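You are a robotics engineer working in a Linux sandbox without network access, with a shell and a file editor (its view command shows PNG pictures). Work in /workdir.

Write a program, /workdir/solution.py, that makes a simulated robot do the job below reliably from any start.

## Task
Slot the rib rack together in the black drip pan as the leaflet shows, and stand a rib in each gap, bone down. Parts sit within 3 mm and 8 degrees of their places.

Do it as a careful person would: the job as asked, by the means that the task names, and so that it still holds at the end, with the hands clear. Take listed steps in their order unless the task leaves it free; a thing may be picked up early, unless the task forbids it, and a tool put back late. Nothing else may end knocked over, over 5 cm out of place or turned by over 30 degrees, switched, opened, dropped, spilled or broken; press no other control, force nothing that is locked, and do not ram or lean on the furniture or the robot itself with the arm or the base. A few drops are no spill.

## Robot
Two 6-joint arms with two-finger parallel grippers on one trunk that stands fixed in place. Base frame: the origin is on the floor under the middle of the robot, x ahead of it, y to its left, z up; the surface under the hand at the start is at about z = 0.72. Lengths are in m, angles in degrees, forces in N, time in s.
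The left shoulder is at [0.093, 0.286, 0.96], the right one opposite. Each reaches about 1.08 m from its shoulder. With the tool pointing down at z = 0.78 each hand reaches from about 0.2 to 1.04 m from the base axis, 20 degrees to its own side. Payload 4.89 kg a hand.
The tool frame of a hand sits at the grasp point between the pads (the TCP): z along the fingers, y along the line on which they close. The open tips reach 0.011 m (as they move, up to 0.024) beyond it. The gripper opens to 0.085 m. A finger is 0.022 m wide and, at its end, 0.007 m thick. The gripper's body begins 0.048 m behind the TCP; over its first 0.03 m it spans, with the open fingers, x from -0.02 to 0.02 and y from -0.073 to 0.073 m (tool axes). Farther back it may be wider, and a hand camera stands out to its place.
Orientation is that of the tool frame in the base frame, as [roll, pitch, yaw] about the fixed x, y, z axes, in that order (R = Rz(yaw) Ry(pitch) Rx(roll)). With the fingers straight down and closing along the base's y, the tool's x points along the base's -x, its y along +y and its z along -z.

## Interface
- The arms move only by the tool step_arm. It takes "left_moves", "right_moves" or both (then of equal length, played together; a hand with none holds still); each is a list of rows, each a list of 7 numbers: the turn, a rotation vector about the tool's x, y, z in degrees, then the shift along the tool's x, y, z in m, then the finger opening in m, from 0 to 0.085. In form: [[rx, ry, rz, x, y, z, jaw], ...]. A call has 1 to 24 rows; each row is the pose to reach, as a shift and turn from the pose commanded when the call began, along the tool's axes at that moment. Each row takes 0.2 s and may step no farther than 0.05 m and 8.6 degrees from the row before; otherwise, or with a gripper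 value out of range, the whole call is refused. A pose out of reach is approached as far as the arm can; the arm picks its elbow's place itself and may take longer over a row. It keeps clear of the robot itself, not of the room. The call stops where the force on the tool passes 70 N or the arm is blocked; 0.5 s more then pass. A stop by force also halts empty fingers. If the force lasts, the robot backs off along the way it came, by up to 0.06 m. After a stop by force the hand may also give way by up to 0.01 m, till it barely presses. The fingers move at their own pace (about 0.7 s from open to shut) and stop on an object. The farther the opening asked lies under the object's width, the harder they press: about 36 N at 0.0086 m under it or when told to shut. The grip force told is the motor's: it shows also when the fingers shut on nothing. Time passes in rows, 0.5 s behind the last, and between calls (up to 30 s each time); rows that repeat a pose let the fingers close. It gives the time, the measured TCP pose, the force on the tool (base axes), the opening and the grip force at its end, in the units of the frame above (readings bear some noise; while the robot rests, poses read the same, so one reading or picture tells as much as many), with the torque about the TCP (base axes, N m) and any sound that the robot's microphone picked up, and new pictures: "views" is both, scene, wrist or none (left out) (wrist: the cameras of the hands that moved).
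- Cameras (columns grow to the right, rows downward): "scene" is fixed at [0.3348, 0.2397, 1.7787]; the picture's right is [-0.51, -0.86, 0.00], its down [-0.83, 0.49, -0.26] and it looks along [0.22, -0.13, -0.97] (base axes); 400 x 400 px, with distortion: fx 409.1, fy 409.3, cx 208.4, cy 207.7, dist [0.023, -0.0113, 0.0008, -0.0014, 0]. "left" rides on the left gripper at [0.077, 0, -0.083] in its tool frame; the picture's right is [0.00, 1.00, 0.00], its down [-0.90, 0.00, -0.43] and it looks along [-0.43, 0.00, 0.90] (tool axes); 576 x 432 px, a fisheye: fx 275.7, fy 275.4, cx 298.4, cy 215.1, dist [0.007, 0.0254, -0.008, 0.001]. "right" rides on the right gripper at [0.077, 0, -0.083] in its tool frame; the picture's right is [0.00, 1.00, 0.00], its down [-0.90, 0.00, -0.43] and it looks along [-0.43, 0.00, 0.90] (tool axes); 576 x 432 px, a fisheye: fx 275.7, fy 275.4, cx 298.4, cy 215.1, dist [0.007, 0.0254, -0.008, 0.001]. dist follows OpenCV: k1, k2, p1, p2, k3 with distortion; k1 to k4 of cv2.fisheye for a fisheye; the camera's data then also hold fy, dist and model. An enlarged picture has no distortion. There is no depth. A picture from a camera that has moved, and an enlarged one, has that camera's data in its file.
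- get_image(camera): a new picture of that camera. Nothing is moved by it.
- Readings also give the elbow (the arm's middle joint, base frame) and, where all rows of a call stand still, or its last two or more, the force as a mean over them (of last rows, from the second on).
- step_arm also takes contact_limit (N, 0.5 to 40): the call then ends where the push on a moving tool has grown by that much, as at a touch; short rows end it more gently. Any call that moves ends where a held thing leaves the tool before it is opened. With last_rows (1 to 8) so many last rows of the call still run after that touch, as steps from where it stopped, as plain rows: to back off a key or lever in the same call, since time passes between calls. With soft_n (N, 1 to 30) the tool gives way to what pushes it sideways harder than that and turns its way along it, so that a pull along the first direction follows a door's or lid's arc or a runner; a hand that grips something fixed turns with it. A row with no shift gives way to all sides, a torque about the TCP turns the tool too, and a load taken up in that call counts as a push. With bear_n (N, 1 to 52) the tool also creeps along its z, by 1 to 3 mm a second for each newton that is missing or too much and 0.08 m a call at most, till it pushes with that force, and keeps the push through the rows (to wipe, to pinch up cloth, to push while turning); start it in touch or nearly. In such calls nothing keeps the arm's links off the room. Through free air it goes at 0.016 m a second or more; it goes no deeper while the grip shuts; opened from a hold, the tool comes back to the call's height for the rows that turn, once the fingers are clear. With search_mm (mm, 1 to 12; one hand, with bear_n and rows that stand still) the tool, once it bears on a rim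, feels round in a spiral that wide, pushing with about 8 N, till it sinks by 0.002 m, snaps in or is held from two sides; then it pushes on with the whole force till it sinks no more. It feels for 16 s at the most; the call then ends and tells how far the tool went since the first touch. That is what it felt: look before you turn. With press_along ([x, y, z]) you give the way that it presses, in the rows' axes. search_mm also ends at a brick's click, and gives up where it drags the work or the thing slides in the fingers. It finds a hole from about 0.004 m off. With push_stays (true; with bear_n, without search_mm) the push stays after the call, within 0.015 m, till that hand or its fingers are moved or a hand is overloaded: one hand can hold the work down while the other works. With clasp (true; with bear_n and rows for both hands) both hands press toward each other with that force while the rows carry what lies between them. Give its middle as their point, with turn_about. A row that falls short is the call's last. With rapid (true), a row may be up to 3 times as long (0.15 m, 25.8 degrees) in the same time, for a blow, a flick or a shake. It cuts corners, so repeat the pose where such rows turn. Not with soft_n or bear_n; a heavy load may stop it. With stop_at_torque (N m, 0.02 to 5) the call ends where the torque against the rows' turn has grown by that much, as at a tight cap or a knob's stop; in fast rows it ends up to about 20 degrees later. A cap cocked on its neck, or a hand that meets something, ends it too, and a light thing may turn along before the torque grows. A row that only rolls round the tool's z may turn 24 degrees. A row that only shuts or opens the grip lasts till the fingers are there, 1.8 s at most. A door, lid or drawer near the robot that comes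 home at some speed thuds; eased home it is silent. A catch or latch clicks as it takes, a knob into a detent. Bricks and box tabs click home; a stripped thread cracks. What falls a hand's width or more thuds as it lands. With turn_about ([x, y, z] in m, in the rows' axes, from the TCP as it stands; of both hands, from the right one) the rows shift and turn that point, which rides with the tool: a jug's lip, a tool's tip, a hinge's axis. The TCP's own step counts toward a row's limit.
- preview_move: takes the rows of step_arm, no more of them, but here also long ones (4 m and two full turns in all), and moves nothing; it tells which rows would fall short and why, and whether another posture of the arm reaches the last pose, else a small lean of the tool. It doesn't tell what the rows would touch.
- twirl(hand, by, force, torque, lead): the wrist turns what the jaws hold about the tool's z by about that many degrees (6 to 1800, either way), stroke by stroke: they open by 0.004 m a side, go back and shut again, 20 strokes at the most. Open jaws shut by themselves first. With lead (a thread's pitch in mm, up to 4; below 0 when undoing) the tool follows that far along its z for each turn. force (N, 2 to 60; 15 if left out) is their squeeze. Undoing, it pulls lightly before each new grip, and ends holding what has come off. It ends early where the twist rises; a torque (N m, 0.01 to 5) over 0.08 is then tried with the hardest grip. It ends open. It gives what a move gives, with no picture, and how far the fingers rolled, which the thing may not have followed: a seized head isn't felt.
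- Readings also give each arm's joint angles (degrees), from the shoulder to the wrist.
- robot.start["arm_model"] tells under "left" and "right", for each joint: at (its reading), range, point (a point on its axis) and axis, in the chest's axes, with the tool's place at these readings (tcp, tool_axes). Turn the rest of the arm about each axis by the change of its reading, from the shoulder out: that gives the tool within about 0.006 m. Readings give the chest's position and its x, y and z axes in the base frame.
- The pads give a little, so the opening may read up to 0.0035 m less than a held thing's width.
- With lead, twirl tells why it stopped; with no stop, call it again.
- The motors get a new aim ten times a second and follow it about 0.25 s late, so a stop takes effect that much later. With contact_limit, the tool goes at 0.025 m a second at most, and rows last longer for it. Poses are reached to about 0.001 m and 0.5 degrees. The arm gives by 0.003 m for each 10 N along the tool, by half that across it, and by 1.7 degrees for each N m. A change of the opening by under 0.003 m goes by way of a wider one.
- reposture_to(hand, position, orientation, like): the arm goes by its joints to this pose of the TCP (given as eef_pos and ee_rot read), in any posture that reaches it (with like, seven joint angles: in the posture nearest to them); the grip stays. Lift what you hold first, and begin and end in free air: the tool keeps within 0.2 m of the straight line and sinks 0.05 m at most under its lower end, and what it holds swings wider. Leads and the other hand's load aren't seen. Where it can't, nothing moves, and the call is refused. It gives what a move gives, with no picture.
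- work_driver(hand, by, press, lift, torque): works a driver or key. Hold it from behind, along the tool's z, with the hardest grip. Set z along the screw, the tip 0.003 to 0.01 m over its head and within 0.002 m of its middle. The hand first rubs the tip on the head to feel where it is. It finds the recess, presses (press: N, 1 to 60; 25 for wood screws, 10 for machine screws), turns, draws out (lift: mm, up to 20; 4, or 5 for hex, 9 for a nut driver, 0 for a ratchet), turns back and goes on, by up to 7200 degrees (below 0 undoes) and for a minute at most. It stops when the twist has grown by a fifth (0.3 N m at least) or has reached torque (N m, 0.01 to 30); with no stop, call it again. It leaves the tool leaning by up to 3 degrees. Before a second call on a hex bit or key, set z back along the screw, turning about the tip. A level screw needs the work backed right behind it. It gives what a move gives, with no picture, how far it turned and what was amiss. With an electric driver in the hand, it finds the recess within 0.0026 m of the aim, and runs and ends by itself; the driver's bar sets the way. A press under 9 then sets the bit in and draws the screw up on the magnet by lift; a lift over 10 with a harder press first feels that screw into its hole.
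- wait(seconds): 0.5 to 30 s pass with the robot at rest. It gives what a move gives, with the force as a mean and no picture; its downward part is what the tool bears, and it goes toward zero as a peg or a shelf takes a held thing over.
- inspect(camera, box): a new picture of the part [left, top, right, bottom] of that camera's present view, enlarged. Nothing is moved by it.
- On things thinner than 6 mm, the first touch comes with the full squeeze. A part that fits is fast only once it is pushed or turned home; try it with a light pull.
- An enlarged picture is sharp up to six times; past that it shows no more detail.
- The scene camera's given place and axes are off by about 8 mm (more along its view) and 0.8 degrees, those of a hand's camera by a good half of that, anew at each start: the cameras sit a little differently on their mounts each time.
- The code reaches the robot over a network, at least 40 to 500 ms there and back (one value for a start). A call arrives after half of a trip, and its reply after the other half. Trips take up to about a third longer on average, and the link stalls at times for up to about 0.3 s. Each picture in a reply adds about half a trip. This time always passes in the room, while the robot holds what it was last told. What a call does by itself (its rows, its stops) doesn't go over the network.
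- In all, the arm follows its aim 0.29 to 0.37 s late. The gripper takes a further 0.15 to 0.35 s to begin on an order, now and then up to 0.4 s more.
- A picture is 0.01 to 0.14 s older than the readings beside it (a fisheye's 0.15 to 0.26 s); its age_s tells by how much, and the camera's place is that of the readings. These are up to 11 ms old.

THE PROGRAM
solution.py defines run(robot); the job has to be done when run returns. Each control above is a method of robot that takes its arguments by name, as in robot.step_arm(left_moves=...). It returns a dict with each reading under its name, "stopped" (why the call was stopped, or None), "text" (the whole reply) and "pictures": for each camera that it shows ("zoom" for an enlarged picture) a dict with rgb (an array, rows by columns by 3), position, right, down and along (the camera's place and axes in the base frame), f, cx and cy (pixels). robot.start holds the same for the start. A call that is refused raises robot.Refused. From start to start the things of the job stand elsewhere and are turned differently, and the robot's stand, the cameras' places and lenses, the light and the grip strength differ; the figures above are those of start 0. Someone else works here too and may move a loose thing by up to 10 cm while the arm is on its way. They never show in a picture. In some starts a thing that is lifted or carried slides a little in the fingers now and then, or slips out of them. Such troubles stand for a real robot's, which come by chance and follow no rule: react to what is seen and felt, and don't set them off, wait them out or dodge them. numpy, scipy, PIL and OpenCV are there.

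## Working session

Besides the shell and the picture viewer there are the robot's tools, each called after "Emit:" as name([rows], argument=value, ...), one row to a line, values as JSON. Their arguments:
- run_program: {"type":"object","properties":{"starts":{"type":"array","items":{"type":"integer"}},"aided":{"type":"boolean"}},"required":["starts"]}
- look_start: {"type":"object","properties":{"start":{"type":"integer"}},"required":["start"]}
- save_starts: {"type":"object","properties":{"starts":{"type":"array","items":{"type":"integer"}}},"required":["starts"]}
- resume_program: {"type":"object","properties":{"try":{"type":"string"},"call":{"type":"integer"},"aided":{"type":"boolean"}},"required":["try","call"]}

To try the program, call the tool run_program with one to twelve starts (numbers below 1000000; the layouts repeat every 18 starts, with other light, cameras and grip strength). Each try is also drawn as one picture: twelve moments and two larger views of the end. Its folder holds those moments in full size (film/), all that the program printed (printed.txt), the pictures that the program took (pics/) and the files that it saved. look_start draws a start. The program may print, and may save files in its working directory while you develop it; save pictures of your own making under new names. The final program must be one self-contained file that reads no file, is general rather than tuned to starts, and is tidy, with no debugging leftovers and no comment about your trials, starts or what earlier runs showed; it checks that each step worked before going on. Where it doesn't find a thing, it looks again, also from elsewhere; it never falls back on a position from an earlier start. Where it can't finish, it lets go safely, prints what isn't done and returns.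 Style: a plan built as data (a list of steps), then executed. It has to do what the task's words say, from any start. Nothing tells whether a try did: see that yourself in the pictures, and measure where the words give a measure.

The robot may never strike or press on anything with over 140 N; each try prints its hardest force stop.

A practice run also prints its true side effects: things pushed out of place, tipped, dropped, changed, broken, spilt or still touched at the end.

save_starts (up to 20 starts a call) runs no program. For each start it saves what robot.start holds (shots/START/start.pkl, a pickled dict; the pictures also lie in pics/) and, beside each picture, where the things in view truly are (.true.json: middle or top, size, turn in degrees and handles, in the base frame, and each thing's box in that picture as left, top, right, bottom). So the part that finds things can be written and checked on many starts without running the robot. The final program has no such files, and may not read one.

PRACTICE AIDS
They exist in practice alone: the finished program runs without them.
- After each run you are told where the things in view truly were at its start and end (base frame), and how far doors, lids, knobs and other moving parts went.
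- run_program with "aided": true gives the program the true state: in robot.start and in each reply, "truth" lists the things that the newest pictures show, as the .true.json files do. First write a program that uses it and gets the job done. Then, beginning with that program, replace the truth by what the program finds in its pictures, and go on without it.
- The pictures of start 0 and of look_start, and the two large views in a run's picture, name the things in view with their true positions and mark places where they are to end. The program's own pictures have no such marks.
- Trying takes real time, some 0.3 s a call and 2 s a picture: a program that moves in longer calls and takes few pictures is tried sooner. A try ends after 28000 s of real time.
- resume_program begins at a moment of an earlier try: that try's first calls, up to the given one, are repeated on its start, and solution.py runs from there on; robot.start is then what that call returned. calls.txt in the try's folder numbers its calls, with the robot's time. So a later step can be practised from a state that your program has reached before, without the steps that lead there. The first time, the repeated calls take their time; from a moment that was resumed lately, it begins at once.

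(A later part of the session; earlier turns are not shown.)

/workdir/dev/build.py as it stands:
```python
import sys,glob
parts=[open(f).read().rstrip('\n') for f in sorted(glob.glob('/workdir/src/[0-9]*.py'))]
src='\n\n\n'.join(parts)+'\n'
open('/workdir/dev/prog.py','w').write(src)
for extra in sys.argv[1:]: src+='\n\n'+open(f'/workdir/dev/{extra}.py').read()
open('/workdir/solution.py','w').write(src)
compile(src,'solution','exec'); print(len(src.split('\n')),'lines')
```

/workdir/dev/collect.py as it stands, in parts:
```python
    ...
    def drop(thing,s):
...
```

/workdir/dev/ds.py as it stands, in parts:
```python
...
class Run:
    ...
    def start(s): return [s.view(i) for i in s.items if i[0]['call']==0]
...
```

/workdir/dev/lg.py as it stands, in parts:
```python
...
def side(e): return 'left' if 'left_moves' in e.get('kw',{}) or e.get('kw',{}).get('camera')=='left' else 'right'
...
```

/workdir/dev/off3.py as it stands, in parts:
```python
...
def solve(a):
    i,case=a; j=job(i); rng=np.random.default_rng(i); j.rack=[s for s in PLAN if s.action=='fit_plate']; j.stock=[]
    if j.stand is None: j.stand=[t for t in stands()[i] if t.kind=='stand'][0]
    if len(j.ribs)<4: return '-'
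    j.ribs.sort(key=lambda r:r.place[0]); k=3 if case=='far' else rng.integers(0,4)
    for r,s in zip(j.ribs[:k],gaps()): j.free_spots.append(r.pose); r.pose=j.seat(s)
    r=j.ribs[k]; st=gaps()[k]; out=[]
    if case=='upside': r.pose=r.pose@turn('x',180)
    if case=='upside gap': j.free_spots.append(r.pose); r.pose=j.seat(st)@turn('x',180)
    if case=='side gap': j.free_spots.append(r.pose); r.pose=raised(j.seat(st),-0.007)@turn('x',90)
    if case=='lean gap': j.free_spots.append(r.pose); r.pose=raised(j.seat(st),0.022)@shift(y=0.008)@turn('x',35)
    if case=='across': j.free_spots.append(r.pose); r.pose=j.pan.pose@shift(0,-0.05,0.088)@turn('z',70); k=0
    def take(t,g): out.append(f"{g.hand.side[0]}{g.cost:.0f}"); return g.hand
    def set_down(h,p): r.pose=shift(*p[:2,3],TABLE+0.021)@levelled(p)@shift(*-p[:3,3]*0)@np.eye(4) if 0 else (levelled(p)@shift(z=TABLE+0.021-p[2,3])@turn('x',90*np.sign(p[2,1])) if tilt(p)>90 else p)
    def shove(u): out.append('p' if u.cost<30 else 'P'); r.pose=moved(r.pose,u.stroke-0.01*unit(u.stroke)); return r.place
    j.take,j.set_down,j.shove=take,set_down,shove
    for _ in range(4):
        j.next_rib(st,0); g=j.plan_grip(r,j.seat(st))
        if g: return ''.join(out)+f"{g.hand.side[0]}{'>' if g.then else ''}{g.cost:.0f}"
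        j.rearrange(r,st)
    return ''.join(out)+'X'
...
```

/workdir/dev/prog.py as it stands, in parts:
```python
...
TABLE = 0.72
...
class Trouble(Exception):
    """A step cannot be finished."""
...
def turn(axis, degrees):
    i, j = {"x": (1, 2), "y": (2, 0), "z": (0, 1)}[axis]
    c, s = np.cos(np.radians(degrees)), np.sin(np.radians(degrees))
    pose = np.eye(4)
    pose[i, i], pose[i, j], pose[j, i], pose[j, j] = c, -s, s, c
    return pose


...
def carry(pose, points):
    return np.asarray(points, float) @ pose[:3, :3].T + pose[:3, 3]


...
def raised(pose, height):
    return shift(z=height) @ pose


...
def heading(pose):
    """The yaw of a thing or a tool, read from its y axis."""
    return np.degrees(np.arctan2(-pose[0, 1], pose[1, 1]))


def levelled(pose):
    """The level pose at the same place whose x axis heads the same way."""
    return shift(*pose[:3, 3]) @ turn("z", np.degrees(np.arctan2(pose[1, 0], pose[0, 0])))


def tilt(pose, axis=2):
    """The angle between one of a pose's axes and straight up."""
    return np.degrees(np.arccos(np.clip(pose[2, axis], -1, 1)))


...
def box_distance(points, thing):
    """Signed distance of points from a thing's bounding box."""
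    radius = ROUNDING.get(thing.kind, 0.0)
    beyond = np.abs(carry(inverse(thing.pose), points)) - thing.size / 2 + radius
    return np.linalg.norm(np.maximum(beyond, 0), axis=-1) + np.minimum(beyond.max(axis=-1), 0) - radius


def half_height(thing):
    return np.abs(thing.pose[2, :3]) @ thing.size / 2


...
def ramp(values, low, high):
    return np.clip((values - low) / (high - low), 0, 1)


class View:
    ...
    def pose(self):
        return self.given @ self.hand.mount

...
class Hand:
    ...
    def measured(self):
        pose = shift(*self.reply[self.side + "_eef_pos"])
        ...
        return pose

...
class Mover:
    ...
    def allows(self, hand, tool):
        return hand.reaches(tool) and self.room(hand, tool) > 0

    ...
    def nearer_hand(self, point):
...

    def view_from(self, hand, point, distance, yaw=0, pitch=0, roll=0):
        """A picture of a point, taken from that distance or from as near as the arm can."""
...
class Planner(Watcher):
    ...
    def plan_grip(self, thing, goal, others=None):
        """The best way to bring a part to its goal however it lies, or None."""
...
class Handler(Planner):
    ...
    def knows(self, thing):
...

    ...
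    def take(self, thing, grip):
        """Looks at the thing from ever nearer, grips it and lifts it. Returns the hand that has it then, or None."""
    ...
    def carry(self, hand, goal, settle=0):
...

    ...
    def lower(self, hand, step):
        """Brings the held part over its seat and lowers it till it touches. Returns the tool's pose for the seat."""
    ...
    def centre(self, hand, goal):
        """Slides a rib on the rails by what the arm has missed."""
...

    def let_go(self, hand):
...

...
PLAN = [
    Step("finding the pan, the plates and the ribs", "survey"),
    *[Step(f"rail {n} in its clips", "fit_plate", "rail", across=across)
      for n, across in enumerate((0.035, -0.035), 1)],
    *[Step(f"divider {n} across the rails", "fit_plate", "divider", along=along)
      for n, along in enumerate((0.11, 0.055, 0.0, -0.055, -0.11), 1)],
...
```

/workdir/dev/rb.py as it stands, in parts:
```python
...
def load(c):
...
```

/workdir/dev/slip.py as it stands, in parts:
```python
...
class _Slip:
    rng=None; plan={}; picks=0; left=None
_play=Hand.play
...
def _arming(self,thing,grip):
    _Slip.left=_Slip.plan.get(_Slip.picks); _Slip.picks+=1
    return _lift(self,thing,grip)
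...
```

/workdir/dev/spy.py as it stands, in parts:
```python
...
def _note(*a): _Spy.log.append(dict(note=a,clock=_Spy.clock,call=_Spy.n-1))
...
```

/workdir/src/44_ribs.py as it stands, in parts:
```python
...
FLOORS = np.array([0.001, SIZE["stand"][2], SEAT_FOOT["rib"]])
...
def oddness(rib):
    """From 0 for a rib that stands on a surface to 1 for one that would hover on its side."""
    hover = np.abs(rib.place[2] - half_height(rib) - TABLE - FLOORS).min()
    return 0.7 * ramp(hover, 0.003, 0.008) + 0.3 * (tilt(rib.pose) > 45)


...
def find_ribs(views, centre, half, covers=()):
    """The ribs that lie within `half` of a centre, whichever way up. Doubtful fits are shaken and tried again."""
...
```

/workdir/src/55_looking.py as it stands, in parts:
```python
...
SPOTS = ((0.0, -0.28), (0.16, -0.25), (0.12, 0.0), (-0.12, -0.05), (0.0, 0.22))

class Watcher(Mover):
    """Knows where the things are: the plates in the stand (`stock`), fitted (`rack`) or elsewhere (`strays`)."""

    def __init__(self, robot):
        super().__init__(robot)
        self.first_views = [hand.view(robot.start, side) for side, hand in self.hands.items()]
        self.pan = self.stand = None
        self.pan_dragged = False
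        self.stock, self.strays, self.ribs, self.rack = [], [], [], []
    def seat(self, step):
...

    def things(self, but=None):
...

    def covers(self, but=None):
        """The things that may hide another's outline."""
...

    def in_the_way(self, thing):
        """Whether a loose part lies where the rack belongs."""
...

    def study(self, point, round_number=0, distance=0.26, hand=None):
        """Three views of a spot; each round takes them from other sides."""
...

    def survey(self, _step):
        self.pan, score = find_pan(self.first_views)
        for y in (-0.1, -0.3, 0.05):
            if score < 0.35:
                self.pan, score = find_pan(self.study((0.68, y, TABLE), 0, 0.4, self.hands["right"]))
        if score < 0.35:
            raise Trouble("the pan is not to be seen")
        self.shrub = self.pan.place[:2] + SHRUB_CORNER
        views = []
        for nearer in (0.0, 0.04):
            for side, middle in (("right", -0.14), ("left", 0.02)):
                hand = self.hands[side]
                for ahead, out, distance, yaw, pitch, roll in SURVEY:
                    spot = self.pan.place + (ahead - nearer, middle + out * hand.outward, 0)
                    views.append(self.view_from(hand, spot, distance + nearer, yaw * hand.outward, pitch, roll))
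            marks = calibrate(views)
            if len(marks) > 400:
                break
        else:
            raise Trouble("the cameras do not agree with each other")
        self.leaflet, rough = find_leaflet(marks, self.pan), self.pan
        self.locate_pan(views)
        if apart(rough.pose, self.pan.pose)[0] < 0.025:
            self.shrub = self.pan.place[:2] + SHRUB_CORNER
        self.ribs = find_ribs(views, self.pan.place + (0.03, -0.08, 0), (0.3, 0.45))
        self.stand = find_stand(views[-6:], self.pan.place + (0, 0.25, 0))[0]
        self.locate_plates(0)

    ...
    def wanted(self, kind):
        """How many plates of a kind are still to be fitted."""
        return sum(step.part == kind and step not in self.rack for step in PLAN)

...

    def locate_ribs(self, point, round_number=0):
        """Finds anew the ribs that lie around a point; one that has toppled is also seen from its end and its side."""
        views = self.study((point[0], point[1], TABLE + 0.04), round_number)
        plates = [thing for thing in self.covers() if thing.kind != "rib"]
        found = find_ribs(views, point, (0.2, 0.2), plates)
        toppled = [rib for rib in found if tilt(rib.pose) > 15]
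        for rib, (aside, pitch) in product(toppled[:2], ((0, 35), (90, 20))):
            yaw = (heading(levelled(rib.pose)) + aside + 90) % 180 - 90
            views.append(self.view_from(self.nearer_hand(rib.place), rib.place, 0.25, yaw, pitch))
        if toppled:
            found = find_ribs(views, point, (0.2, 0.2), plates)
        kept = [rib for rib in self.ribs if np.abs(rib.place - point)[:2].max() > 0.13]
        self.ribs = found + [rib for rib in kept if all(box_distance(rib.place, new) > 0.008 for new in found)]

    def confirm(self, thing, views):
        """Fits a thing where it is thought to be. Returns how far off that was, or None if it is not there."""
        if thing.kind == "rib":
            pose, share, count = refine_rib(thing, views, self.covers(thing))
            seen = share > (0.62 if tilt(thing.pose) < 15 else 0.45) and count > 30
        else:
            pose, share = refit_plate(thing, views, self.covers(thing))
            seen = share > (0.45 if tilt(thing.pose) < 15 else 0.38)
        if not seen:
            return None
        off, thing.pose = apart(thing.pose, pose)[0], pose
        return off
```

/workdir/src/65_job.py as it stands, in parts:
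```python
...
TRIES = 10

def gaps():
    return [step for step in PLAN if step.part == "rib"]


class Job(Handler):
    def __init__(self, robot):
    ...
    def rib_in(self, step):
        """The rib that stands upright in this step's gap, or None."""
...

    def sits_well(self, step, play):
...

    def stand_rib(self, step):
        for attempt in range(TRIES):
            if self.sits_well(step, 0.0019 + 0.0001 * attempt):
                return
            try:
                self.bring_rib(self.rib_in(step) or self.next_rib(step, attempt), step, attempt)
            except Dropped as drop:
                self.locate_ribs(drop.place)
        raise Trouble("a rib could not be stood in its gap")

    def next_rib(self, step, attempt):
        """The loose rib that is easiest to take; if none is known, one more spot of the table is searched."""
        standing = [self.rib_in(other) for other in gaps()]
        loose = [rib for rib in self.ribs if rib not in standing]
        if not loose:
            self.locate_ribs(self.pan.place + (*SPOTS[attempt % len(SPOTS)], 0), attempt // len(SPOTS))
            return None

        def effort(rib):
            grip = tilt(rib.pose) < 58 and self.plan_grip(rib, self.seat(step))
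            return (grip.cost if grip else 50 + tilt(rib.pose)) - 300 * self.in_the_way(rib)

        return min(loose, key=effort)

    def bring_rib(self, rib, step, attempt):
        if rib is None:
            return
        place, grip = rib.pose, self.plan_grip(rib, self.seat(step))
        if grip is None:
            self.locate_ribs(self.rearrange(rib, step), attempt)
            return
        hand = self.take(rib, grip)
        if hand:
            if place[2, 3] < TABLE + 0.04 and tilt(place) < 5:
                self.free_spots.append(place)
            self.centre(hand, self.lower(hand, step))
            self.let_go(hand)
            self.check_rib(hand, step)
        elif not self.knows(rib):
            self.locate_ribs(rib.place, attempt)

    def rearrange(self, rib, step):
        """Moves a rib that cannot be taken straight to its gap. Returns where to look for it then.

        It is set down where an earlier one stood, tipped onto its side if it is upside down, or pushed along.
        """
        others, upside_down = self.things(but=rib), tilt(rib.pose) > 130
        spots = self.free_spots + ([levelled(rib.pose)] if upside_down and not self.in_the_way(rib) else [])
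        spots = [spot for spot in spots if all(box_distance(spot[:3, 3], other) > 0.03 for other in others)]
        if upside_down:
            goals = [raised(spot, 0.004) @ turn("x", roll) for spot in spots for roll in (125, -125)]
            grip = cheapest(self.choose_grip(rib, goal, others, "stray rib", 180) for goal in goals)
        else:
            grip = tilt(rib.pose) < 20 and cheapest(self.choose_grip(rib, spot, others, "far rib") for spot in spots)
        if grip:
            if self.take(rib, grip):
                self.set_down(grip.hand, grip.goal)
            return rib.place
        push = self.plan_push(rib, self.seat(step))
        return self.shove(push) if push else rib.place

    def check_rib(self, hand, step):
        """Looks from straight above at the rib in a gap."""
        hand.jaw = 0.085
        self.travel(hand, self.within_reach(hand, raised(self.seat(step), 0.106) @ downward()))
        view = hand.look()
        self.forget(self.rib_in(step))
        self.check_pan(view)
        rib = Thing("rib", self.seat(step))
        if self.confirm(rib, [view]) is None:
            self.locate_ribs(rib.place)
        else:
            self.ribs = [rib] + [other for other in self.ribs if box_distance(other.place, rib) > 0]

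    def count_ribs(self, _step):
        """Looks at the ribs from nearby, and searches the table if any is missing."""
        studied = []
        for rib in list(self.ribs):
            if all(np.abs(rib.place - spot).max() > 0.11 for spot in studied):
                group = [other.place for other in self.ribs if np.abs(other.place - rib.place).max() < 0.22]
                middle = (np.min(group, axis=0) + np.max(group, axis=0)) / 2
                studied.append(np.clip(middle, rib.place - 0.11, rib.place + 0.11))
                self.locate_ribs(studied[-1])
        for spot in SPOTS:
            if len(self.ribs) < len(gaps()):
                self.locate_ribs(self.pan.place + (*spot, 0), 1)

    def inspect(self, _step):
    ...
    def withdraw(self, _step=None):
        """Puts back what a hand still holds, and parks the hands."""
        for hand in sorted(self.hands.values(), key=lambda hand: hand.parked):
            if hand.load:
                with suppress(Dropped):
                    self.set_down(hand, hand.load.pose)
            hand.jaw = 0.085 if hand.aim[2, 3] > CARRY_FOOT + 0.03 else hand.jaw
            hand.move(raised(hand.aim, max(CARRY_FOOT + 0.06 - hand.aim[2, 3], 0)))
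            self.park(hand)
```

```bash
cd /workdir; python3 - <<'E'
def sub(f,a,b,n=1):
    s=open('src/'+f).read(); assert s.count(a)==n,(f,a,s.count(a)); open('src/'+f,'w').write(s.replace(a,b))
sub('44_ribs.py','''    """From 0 for a rib that stands on a surface to 1 for one that would hover on its side."""
    hover = np.abs(rib.place[2] - half_height(rib) - TABLE - FLOORS).min()
    return 0.7 * ramp(hover, 0.003, 0.008) + 0.3 * (tilt(rib.pose) > 45)
''','''    """0 for a rib that stands on a surface; more for one that hovers, lies on its side or leans."""
    hover = np.abs(rib.place[2] - half_height(rib) - TABLE - FLOORS).min()
    leans = np.abs(rib.pose[2, 1:3]).max() < 0.999
    return 0.7 * ramp(hover, 0.003, 0.008) + 0.3 * (tilt(rib.pose) > 45) + 0.6 * leans
''')
sub('55_looking.py','''        self.ribs = find_ribs(views, self.pan.place + (0.03, -0.08, 0), (0.3, 0.45))
''','''        self.ribs = self.ribs_seen(views, self.pan.place + (0.03, -0.08, 0), (0.3, 0.45))
''')
s=open('src/55_looking.py').read()
a,b=s.index('    def locate_ribs('),s.index('    def confirm(')
s=s[:a]+'''    def ribs_seen(self, views, centre, half=(0.2, 0.2)):
        """The ribs that these views show around a centre, but for those printed on the leaflet."""
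        found = find_ribs(views, centre, half, [thing for thing in self.covers() if thing.kind != "rib"])
        return [rib for rib in found if not self.leaflet or box_distance(rib.place, self.leaflet) > 0.012]

    def locate_ribs(self, point, round_number=0):
        """Finds anew the ribs that lie around a point; one that has toppled is also seen from its end and its side."""
        views = self.study((point[0], point[1], TABLE + 0.04), round_number)
        found = self.ribs_seen(views, point)
        toppled = [rib for rib in found if tilt(rib.pose) > 15]
        for rib, (aside, pitch) in product(toppled[:2], ((0, 35), (90, 20))):
            yaw = (heading(levelled(rib.pose)) + aside + 90) % 180 - 90
            views.append(self.view_from(self.nearer_hand(rib.place), rib.place, 0.25, yaw, pitch))
        if toppled:
            found = self.ribs_seen(views, point)
        kept = [rib for rib in self.ribs if np.abs(rib.place - point)[:2].max() > 0.13]
        self.ribs = found + [rib for rib in kept if all(box_distance(rib.place, new) > 0.008 for new in found)]

    def gather_ribs(self, near, first_round=0):
        """Looks for the ribs till all are accounted for: near a point from all sides, then everywhere."""
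        spots = [near, near, *(self.pan.place + (*spot, 0) for spot in SPOTS)]
        for round_number, spot in enumerate(spots, first_round):
            self.locate_ribs(spot, round_number)
            if len(self.ribs) >= self.wanted("rib"):
                return

'''+s[b:]
open('src/55_looking.py','w').write(s)
sub('55_looking.py','''"""How many plates of a kind are still to be fitted."""''','''"""How many parts of a kind the plan has, less the plates that are fitted."""''')
s=open('src/65_job.py').read()
a,b=s.index('    def stand_rib('),s.index('    def rearrange(')
s=s[:a]+'''    def stand_rib(self, step):
        for attempt in range(TRIES):
            if self.sits_well(step, 0.002 + 0.0002 * min(attempt, 4)):
                return
            rib = self.rib_in(step) or self.next_rib(step)
            try:
                doubt = self.bring_rib(rib, step) if rib else self.pan.place
            except Dropped as drop:
                doubt = drop.place
            if doubt is not None:
                self.gather_ribs(doubt, attempt)
        raise Trouble("a rib could not be stood in its gap")

    def next_rib(self, step):
        """The loose rib that is easiest to take, or None; one that lies on the rack has to go first."""
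        def effort(rib):
            grip = tilt(rib.pose) < 58 and self.plan_grip(rib, self.seat(step))
            return (grip.cost if grip else 50 + tilt(rib.pose)) - self.in_the_way(rib) * 1e4 * rib.place[2]

        standing = [self.rib_in(other) for other in gaps()]
        return min((rib for rib in self.ribs if rib not in standing), key=effort, default=None)

    def bring_rib(self, rib, step):
        """Stands a rib in a gap. Returns the place that needs a new look then, if any."""
        place, grip = rib.pose, self.plan_grip(rib, self.seat(step))
        if grip is None:
            return self.rearrange(rib, step)
        hand = self.take(rib, grip)
        if not hand:
            return None if self.knows(rib) and not rib.fumbles else rib.place
        if place[2, 3] < TABLE + 0.04 and tilt(place) < 5:
            self.free_spots.append(place)
        goal = self.lower(hand, step)
        if hand.measured[2, 3] > goal[2, 3] + 0.02:
            self.carry(hand, raised(hand.aim, 0.04))
            self.put_back(hand)
            return self.seat(step)[:3, 3]
        self.centre(hand, goal)
        self.let_go(hand)
        return self.check_rib(hand, step)

    def vacant_spots(self, rib):
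        """The places on the table where an earlier rib stood and nothing lies now."""
        others = self.things(but=rib)
        return [spot for spot in self.free_spots if all(box_distance(spot[:3, 3], other) > 0.03 for other in others)]

'''+s[b:]
open('src/65_job.py','w').write(s)
E
cd dev; export OMP_NUM_THREADS=1 OPENBLAS_NUM_THREADS=1; time python3 rb.py | grep -v "start48 [34]"
```

```text
MISS 020_start113 238 [ 772. -349.  750.] 0
BAD 020_start125 232 [ 684. -316.  750.] 0 0 [10.88  2.64  3.29] False
BAD 021_start128 256 [ 946. -226.  746.] 0 15 [-0.04  1.62  0.5 ] False
BAD 023_start20 238 [ 946. -226.  746.] 0 14 [ 2.06  2.16 -0.07] False
MISS 023_start5 218 [ 772. -349.  750.] 0
GHOST 023_start76 416 [1073.11 -192.06  774.6 ] 151
79 cases 200 ok; rms [1.13 1.1  1.32] max [4.05 4.08 4.42] mean z -0.8326740611367589 t 2.5200347236440153
real	1m44.023s
user	3m18.464s
sys	0m1.499s
```

```bash
cd /workdir; python3 - <<'E'
def sub(f,a,b,n=1):
    s=open('src/'+f).read(); assert s.count(a)==n,(f,a,s.count(a)); open('src/'+f,'w').write(s.replace(a,b))
s=open('src/65_job.py').read()
a,b=s.index('    def stand_rib('),s.index('    def rearrange(')
s=s[:a]+'''    def stand_rib(self, step):
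        for attempt in range(TRIES):
            if self.sits_well(step, 0.002 + 0.0002 * min(attempt, 4)):
                return
            rib = self.rib_in(step) or self.next_rib(step)
            grip = rib and self.plan_grip(rib, self.seat(step))
            try:
                if not grip:
                    self.gather_ribs(self.rearrange(rib, step) if rib else self.pan.place, attempt)
                elif not self.bring_rib(rib, grip, step) and not self.knows(rib):
                    self.gather_ribs(rib.place, attempt)
            except Dropped as drop:
                self.gather_ribs(drop.place)
        raise Trouble("a rib could not be stood in its gap")

    def next_rib(self, step):
        """The loose rib that is easiest to take, or None; those that lie on the rack go first, from the top."""
        def effort(rib):
            grip = tilt(rib.pose) < 58 and self.plan_grip(rib, self.seat(step))
            return -rib.place[2] * self.in_the_way(rib), grip.cost if grip else 50 + tilt(rib.pose)

        standing = [self.rib_in(other) for other in gaps()]
        return min((rib for rib in self.ribs if rib not in standing), key=effort, default=None)

    def bring_rib(self, rib, grip, step):
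        """Takes a rib and stands it in a gap, unless something lies there. Returns whether it was taken."""
        place, hand = rib.pose, self.take(rib, grip)
        if not hand:
            return False
        if place[2, 3] < TABLE + 0.04 and tilt(place) < 5:
            self.free_spots.append(place)
        goal = self.lower(hand, step)
        if hand.measured[2, 3] < goal[2, 3] + 0.02:
            self.centre(hand, goal)
            self.let_go(hand)
            self.check_rib(hand, step)
        else:
            self.carry(hand, raised(hand.aim, 0.04))
            self.ribs.append(self.put_back(hand))
            self.gather_ribs(self.seat(step)[:3, 3], 1)
        return True

    def vacant_spots(self, but=None):
        """The places on the table where an earlier rib stood and nothing lies now."""
        others = self.things(but)
        return [spot for spot in self.free_spots if all(box_distance(spot[:3, 3], other) > 0.03 for other in others)]

    def put_back(self, hand):
        """Sets what a hand holds down on a vacant spot, or else where it came from. Returns that thing."""
        thing = hand.load
        spots = [spot @ turn("z", half) for spot in self.vacant_spots() for half in (0, 180)]
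        spots = [spot for spot in spots if all(self.allows(hand, raised(spot @ hand.held, rise)) for rise in (0, 0.11))]
        self.set_down(hand, min(spots, key=lambda spot: abs(heading(spot @ hand.held)), default=thing.pose))
        return thing

'''+s[b:]
open('src/65_job.py','w').write(s)
sub('65_job.py','''        spots = self.free_spots + ([levelled(rib.pose)] if upside_down and not self.in_the_way(rib) else [])
        spots = [spot for spot in spots if all(box_distance(spot[:3, 3], other) > 0.03 for other in others)]
''','''        spots = self.vacant_spots(but=rib) + ([levelled(rib.pose)] if upside_down and not self.in_the_way(rib) else [])
''')
sub('65_job.py','''            self.locate_ribs(rib.place)
        else:''','''            self.gather_ribs(rib.place)
        else:''')
sub('65_job.py','''        for spot in SPOTS:
            if len(self.ribs) < len(gaps()):
                self.locate_ribs(self.pan.place + (*spot, 0), 1)
''','''        if len(self.ribs) < len(gaps()):
            self.gather_ribs(self.pan.place + (*SPOTS[0], 0), 1)
''')
sub('65_job.py','''                    self.set_down(hand, hand.load.pose)''','''                    self.put_back(hand)''')
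sub('55_looking.py','''if len(self.ribs) >= self.wanted("rib"):''','''if len(self.ribs) >= len(gaps()):''')
sub('55_looking.py','''"""How many parts of a kind the plan has, less the plates that are fitted."""''','''"""How many plates of a kind are still to be fitted."""''')
sub('65_job.py','''def gaps():
    return [step for step in PLAN if step.part == "rib"]


''','')
sub('55_looking.py','''class Watcher(Mover):''','''def gaps():
    return [step for step in PLAN if step.part == "rib"]


class Watcher(Mover):''')
E
cat dev/mini.py; sed -i 's/j.next_rib(st,0)/j.next_rib(st)/' dev/off3.py; cd dev; python3 lg.py 023_start76 | cut -c1-170 | grep -v "confirm\|check_pan\|feel_h" | head -90
```

```text
# ---- dev only: lays parts flat, then recovers them
def _mini(robot):
    job=Job(robot); job.survey(None); plates=[s for s in PLAN if s.action=='fit_plate']
    def lay(thing,s,goal):
        grip=job.plan_grip(thing,job.seat(s)); hand=job.take(thing,grip)
        if abs(heading(goal@hand.held))>100: goal=goal@turn('z',180)
        job.carry(hand,raised(goal@hand.held,0.1)); hand.move(raised(goal@hand.held,0.03)); hand.move(goal@hand.held,step=0.005,contact_limit=5)
        hand.load=None; hand.set_jaw(0.085 if thing.kind=='rib' else 0.04); hand.move(hand.aim@shift(z=-0.06),step=0.015); hand.move(raised(hand.aim,0.08))
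        return goal[:3,3]
    try:
        job.fit_plate(plates[0])
        job.gather('rail',lay(job.plates_for(plates[1])[0],plates[1],job.stand.pose@shift(0,-0.05,0.034)@turn('x',25)))
        job.fit_plate(plates[1])
        job.gather('divider',lay(job.plates_for(plates[2])[0],plates[2],job.stand.pose@shift(-0.05,-0.04,0.046)@turn('x',25)))
        job.plates_for=lambda s:list(job.strays)
        job.fit_plate(plates[2]); del job.plates_for
        job.fit_plate(plates[3]); job.count_ribs(None)
        rib=job.next_rib(gaps()[0],0); p=lay(rib,gaps()[0],raised(rib.pose,0.008)@turn('x',44))
        job.locate_ribs(p); job.ribs=[min(job.ribs,key=lambda r:np.linalg.norm(r.place-p))]
        job.stand_rib(gaps()[0])
    except (Trouble,Dropped) as e: print(repr(e))
    job.withdraw()
_run=_mini
26 50 calibrate 1440 None
26 50 locate_pan [ 0.76   -0.0577  0.732 ]
33 76 locate_plates [0.715  0.2209 0.7305] rrddddd
33 76 survey 4 [ 1.1302 -0.0557  0.8379]
42 89 close_on rail right True 0.0027 [0.1 0.4 0.6]
44 92 take rail right right [0.7108 0.1526 0.746 ] 0.2343
  !! 45 94.0 ['go', 'travel', 'carry'] ['stopped in row 7 (right hand): the held thing left the tool; the commanded pose is now the measured one'] stopped in row 7 (right
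45 94 lower raised Dropped()
51 101 locate_plates [0.7148 0.2207 0.7305] rddddd
57 111 locate_pan [ 0.7599 -0.0575  0.732 ]
69 130 find_fallen [0.7143 0.1668 0.7424] 90
69 130 gather rail 0 1
78 160 close_on rail right True 0.0029 [-1.6 -4.9  0.9]
80 163 take rail right right [0.7117 0.1907 0.746 ] 0.9008
86 173 lower rail 1 in its clips [ 0.795  -0.0572  0.7696] [-0.0005 -0.0002  0.0143]
  !! 88 179.7 ['bear_down', 'work_in', 'insert'] [] stopped in row 2 (right hand): it sank and bears again, or is held from two sides; the com
89 197 work_in 4 0.0039
98 212 locate_pan [ 0.7589 -0.0557  0.732 ]
114 251 close_on rail right True 0.0363 [ 0.4 -0.1  2.9]
  !! 117 255.6 ['go', 'travel', 'carry'] ['heard: thud', 'stopped in row 9 (right hand): the held thing left the tool; the commanded pose is now the measured one'] stoppe
117 256 hand_over raised Dropped()
117 256 take raised Dropped()
123 263 locate_plates [0.7148 0.2208 0.7305] ddddd
129 272 locate_pan [ 0.759  -0.0556  0.732 ]
141 292 find_fallen [ 0.6924 -0.0542  0.7694] 90
141 292 gather rail 0 1
151 320 close_on rail right True 0.0359 [-0.7  0.8  1.3]
158 335 close_on rail left True 0.0033 [0.6 0.8 0.4]
161 339 hand_over right [ 0.689  -0.1056  0.875 ]
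161 339 take rail right left [ 0.6922 -0.0538  0.767 ] 2.3364
168 354 lower rail 2 in its clips [ 0.7246 -0.033   0.7651] [0.0003 0.0012 0.0064]
  !! 170 359.5 ['bear_down', 'work_in', 'insert'] [] stopped in row 2 (left hand): it sank and bears again, or is held from two sides; the comm
170 360 work_in 4 -0.0003
179 374 locate_pan [ 0.7591 -0.0559  0.732 ]
194 413 close_on divider right True 0.0029 [-0.3 -0.6  0.8]
196 416 take divider right right [0.6397 0.2271 0.76  ] 0.3121
202 426 lower divider 1 across the rails [0.7603 0.0543 0.79  ] [-0.0001 -0.0004  0.003 ]
  !! 204 434.3 ['bear_down', 'work_in', 'insert'] [] stopped in row 2 (right hand): it sank and bears again, or is held from two sides; the com
204 434 work_in 4 0.003
213 446 locate_pan [ 0.759  -0.0555  0.732 ]
226 473 close_on divider right True 0.0028 [ 0.1  0.2 -0.2]
228 475 take divider right right [0.791  0.2185 0.76  ] 1.4519
  !! 229 476.5 ['go', 'travel', 'carry'] ['stopped in row 3 (right hand): the held thing left the tool; the commanded pose is now the measured one'] stopped in row 3 (rig
229 476 lower raised Dropped()
235 483 locate_plates [0.7151 0.2208 0.7305] ddd
241 493 locate_pan [ 0.7589 -0.0556  0.732 ]
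253 512 find_fallen [0.7887 0.1847 0.7435] 90
253 512 gather divider 0 1
262 534 close_on divider right True 0.0026 [ 0.5  0.9 -0.4]
264 537 take divider right right [0.6427 0.2617 0.76  ] 0.3721
270 547 lower divider 2 across the rails [ 0.7578 -0.0004  0.7925] [ 0.0001 -0.0002 -0.    ]
270 547 work_in 4 -0.0
284 569 close_on divider right True 0.0029 [0.  0.6 0. ]
286 571 take divider right right [0.7938 0.2535 0.76  ] 2.3227
292 582 lower divider 3 across the rails [ 0.7522 -0.0553  0.7918] [ 0.0004 -0.0002  0.0002]
292 582 work_in 4 0.0002
306 604 close_on divider right True 0.0029 [-0.1  0.3 -0.4]
308 607 take divider right right [0.6434 0.297  0.76  ] 0.3723
314 618 lower divider 4 across the rails [ 0.7551 -0.1104  0.7924] [ 0.0005  0.     -0.0002]
314 618 work_in 4 -0.0002
325 642 shove [0.7887 0.1847 0.7434] right [-0.0028 -0.0499  0.    ] 2.9138
331 652 locate_plates [0.7148 0.221  0.7305] 
337 661 locate_pan [ 0.7589 -0.0557  0.732 ]
349 681 find_fallen [0.7371 0.224  0.7427] 90
349 681 gather divider 0 1
356 707 shove [0.7371 0.224  0.7427] right [-0.0123 -0.0689  0.    ] 3.5187
362 716 locate_plates [0.7148 0.2235 0.7305] 
368 725 locate_pan [ 0.759  -0.0556  0.732 ]
380 745 find_fallen [0.7257 0.1625 0.7435] 90
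380 745 gather divider 0 1
392 775 close_on divider left True 0.0641 [0.1 2.6 4. ]
399 791 close_on divider right True 0.0032 [ 0.6 -2.5  0.2]
402 795 hand_over left [ 0.759  -0.0556  0.875 ]
402 795 take divider left right [0.726  0.1627 0.7433] 2.4114
409 810 lower divider 5 across the rails [ 0.778  -0.166   0.7896] [ 0.0005 -0.0004 -0.0007]
409 810 work_in 4 -0.0007
420 828 locate_ribs 4 [(0.951, -0.277, 0.746, 0), (0.854, -0.351, 0.749, 0), (0.784, -0.352, 0.75, 0), (0.605, -0.036, 0.745, 0)]
426 837 locate_ribs 4 [(0.605, -0.036, 0.746, 0), (0.951, -0.277, 0.746, 0), (0.854, -0.351, 0.749, 0), (0.784, -0.352, 0.75, 0)]
433 849 close_on rib right True 0.0383 [ 0.2  0.  -0.4]
434 850 take raised Dropped()
440 860 locate_ribs 4 [(0.607, -0.038, 0.746, 0), (0.951, -0.277, 0.746, 0), (0.854, -0.351, 0.749, 0), (0.784, -0.352, 0.75, 0)]
447 872 close_on rib right True 0.0381 [0.4 0.2 1. ]
448 873 take raised Dropped()
454 883 locate_ribs 4 [(0.607, -0.038, 0.746, 0), (0.951, -0.277, 0.746, 0), (0.854, -0.351, 0.749, 0), (0.784, -0.352, 0.75, 0)]
461 894 close_on rib right True 0.0378 [ 1.8 -0.1 -1.1]
463 897 take rib right right [ 0.606  -0.0378  0.7457] 0.2174
469 908 lower a rib in gap 1 [0.7616 0.0279 0.8184] [-0.0001 -0.0003  0.0001]
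480 925 close_on rib right True 0.0379 [-1.2  0.4  0.3]
482 928 take rib right right [ 0.7837 -0.353   0.7496] 0.222
488 939 lower a rib in gap 2 [ 0.7611 -0.0277  0.8172] [-0.0002  0.0005  0.0003]
```

```bash
cd /workdir/dev; python3 - <<'E'
s=open('slip.py').read()
s=s.replace("_Slip.left=_Slip.plan.get(_Slip.picks); _Slip.picks+=1","k=_Slip.kinds[thing.kind]=_Slip.kinds.get(thing.kind,-1)+1; _Slip.left=_Slip.plan.get(_Slip.picks,_Slip.plan.get((thing.kind,k))); _Slip.picks+=1")
s=s.replace("rng=None; plan={};","kinds={}; plan={};")
open('slip.py','w').write(s)
open('randrib.py','w').write('''# ---- dev only: two rib slips a run
_run0=_run
def _run(robot):
    rng=np.random.default_rng(int(np.asarray(robot.start['pictures']['scene']['rgb']).sum()))
    _Slip.plan={('rib',int(rng.integers(0,2))):int(rng.integers(11,21)),('rib',int(rng.integers(3,5))):int(rng.integers(7,20))}
    _note('plan',_Slip.plan); _run0(robot)
''')
open('randplate.py','w').write('''# ---- dev only: two plate slips a run, no ribs
_run0=_run
def _run(robot):
    rng=np.random.default_rng(int(np.asarray(robot.start['pictures']['scene']['rgb']).sum()))
    _Slip.plan={('rail',int(rng.integers(0,2))):int(rng.integers(6,22)),('divider',int(rng.integers(0,5))):int(rng.integers(6,16))}
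    PLAN[:]=[s for s in PLAN if s.action in('survey','fit_plate','withdraw')]
    _note('plan',_Slip.plan); _run0(robot)
''')
E
cd ..; python3 dev/build.py spy slip randrib; cd dev; export OMP_NUM_THREADS=1 OPENBLAS_NUM_THREADS=1; timeout 300 python3 off3.py far upside
```

```text
2103 lines
far : r0 r1 r1 r0 r0 pr3 r1 r0 r0 r0 r1 r1 r0 r0 r1 r1 r1 l3 11s
upside : r0l>2 r0r>2 r2r>2 r0l>2 r0r>2 r0r>2 r0l>2 r0r>2 r0r>2 r0l>2 r2l>2 r0r>2 r0r>2 r0l>2 r0r>2 r1r>2 r0r>2 r0r>2 13s
```

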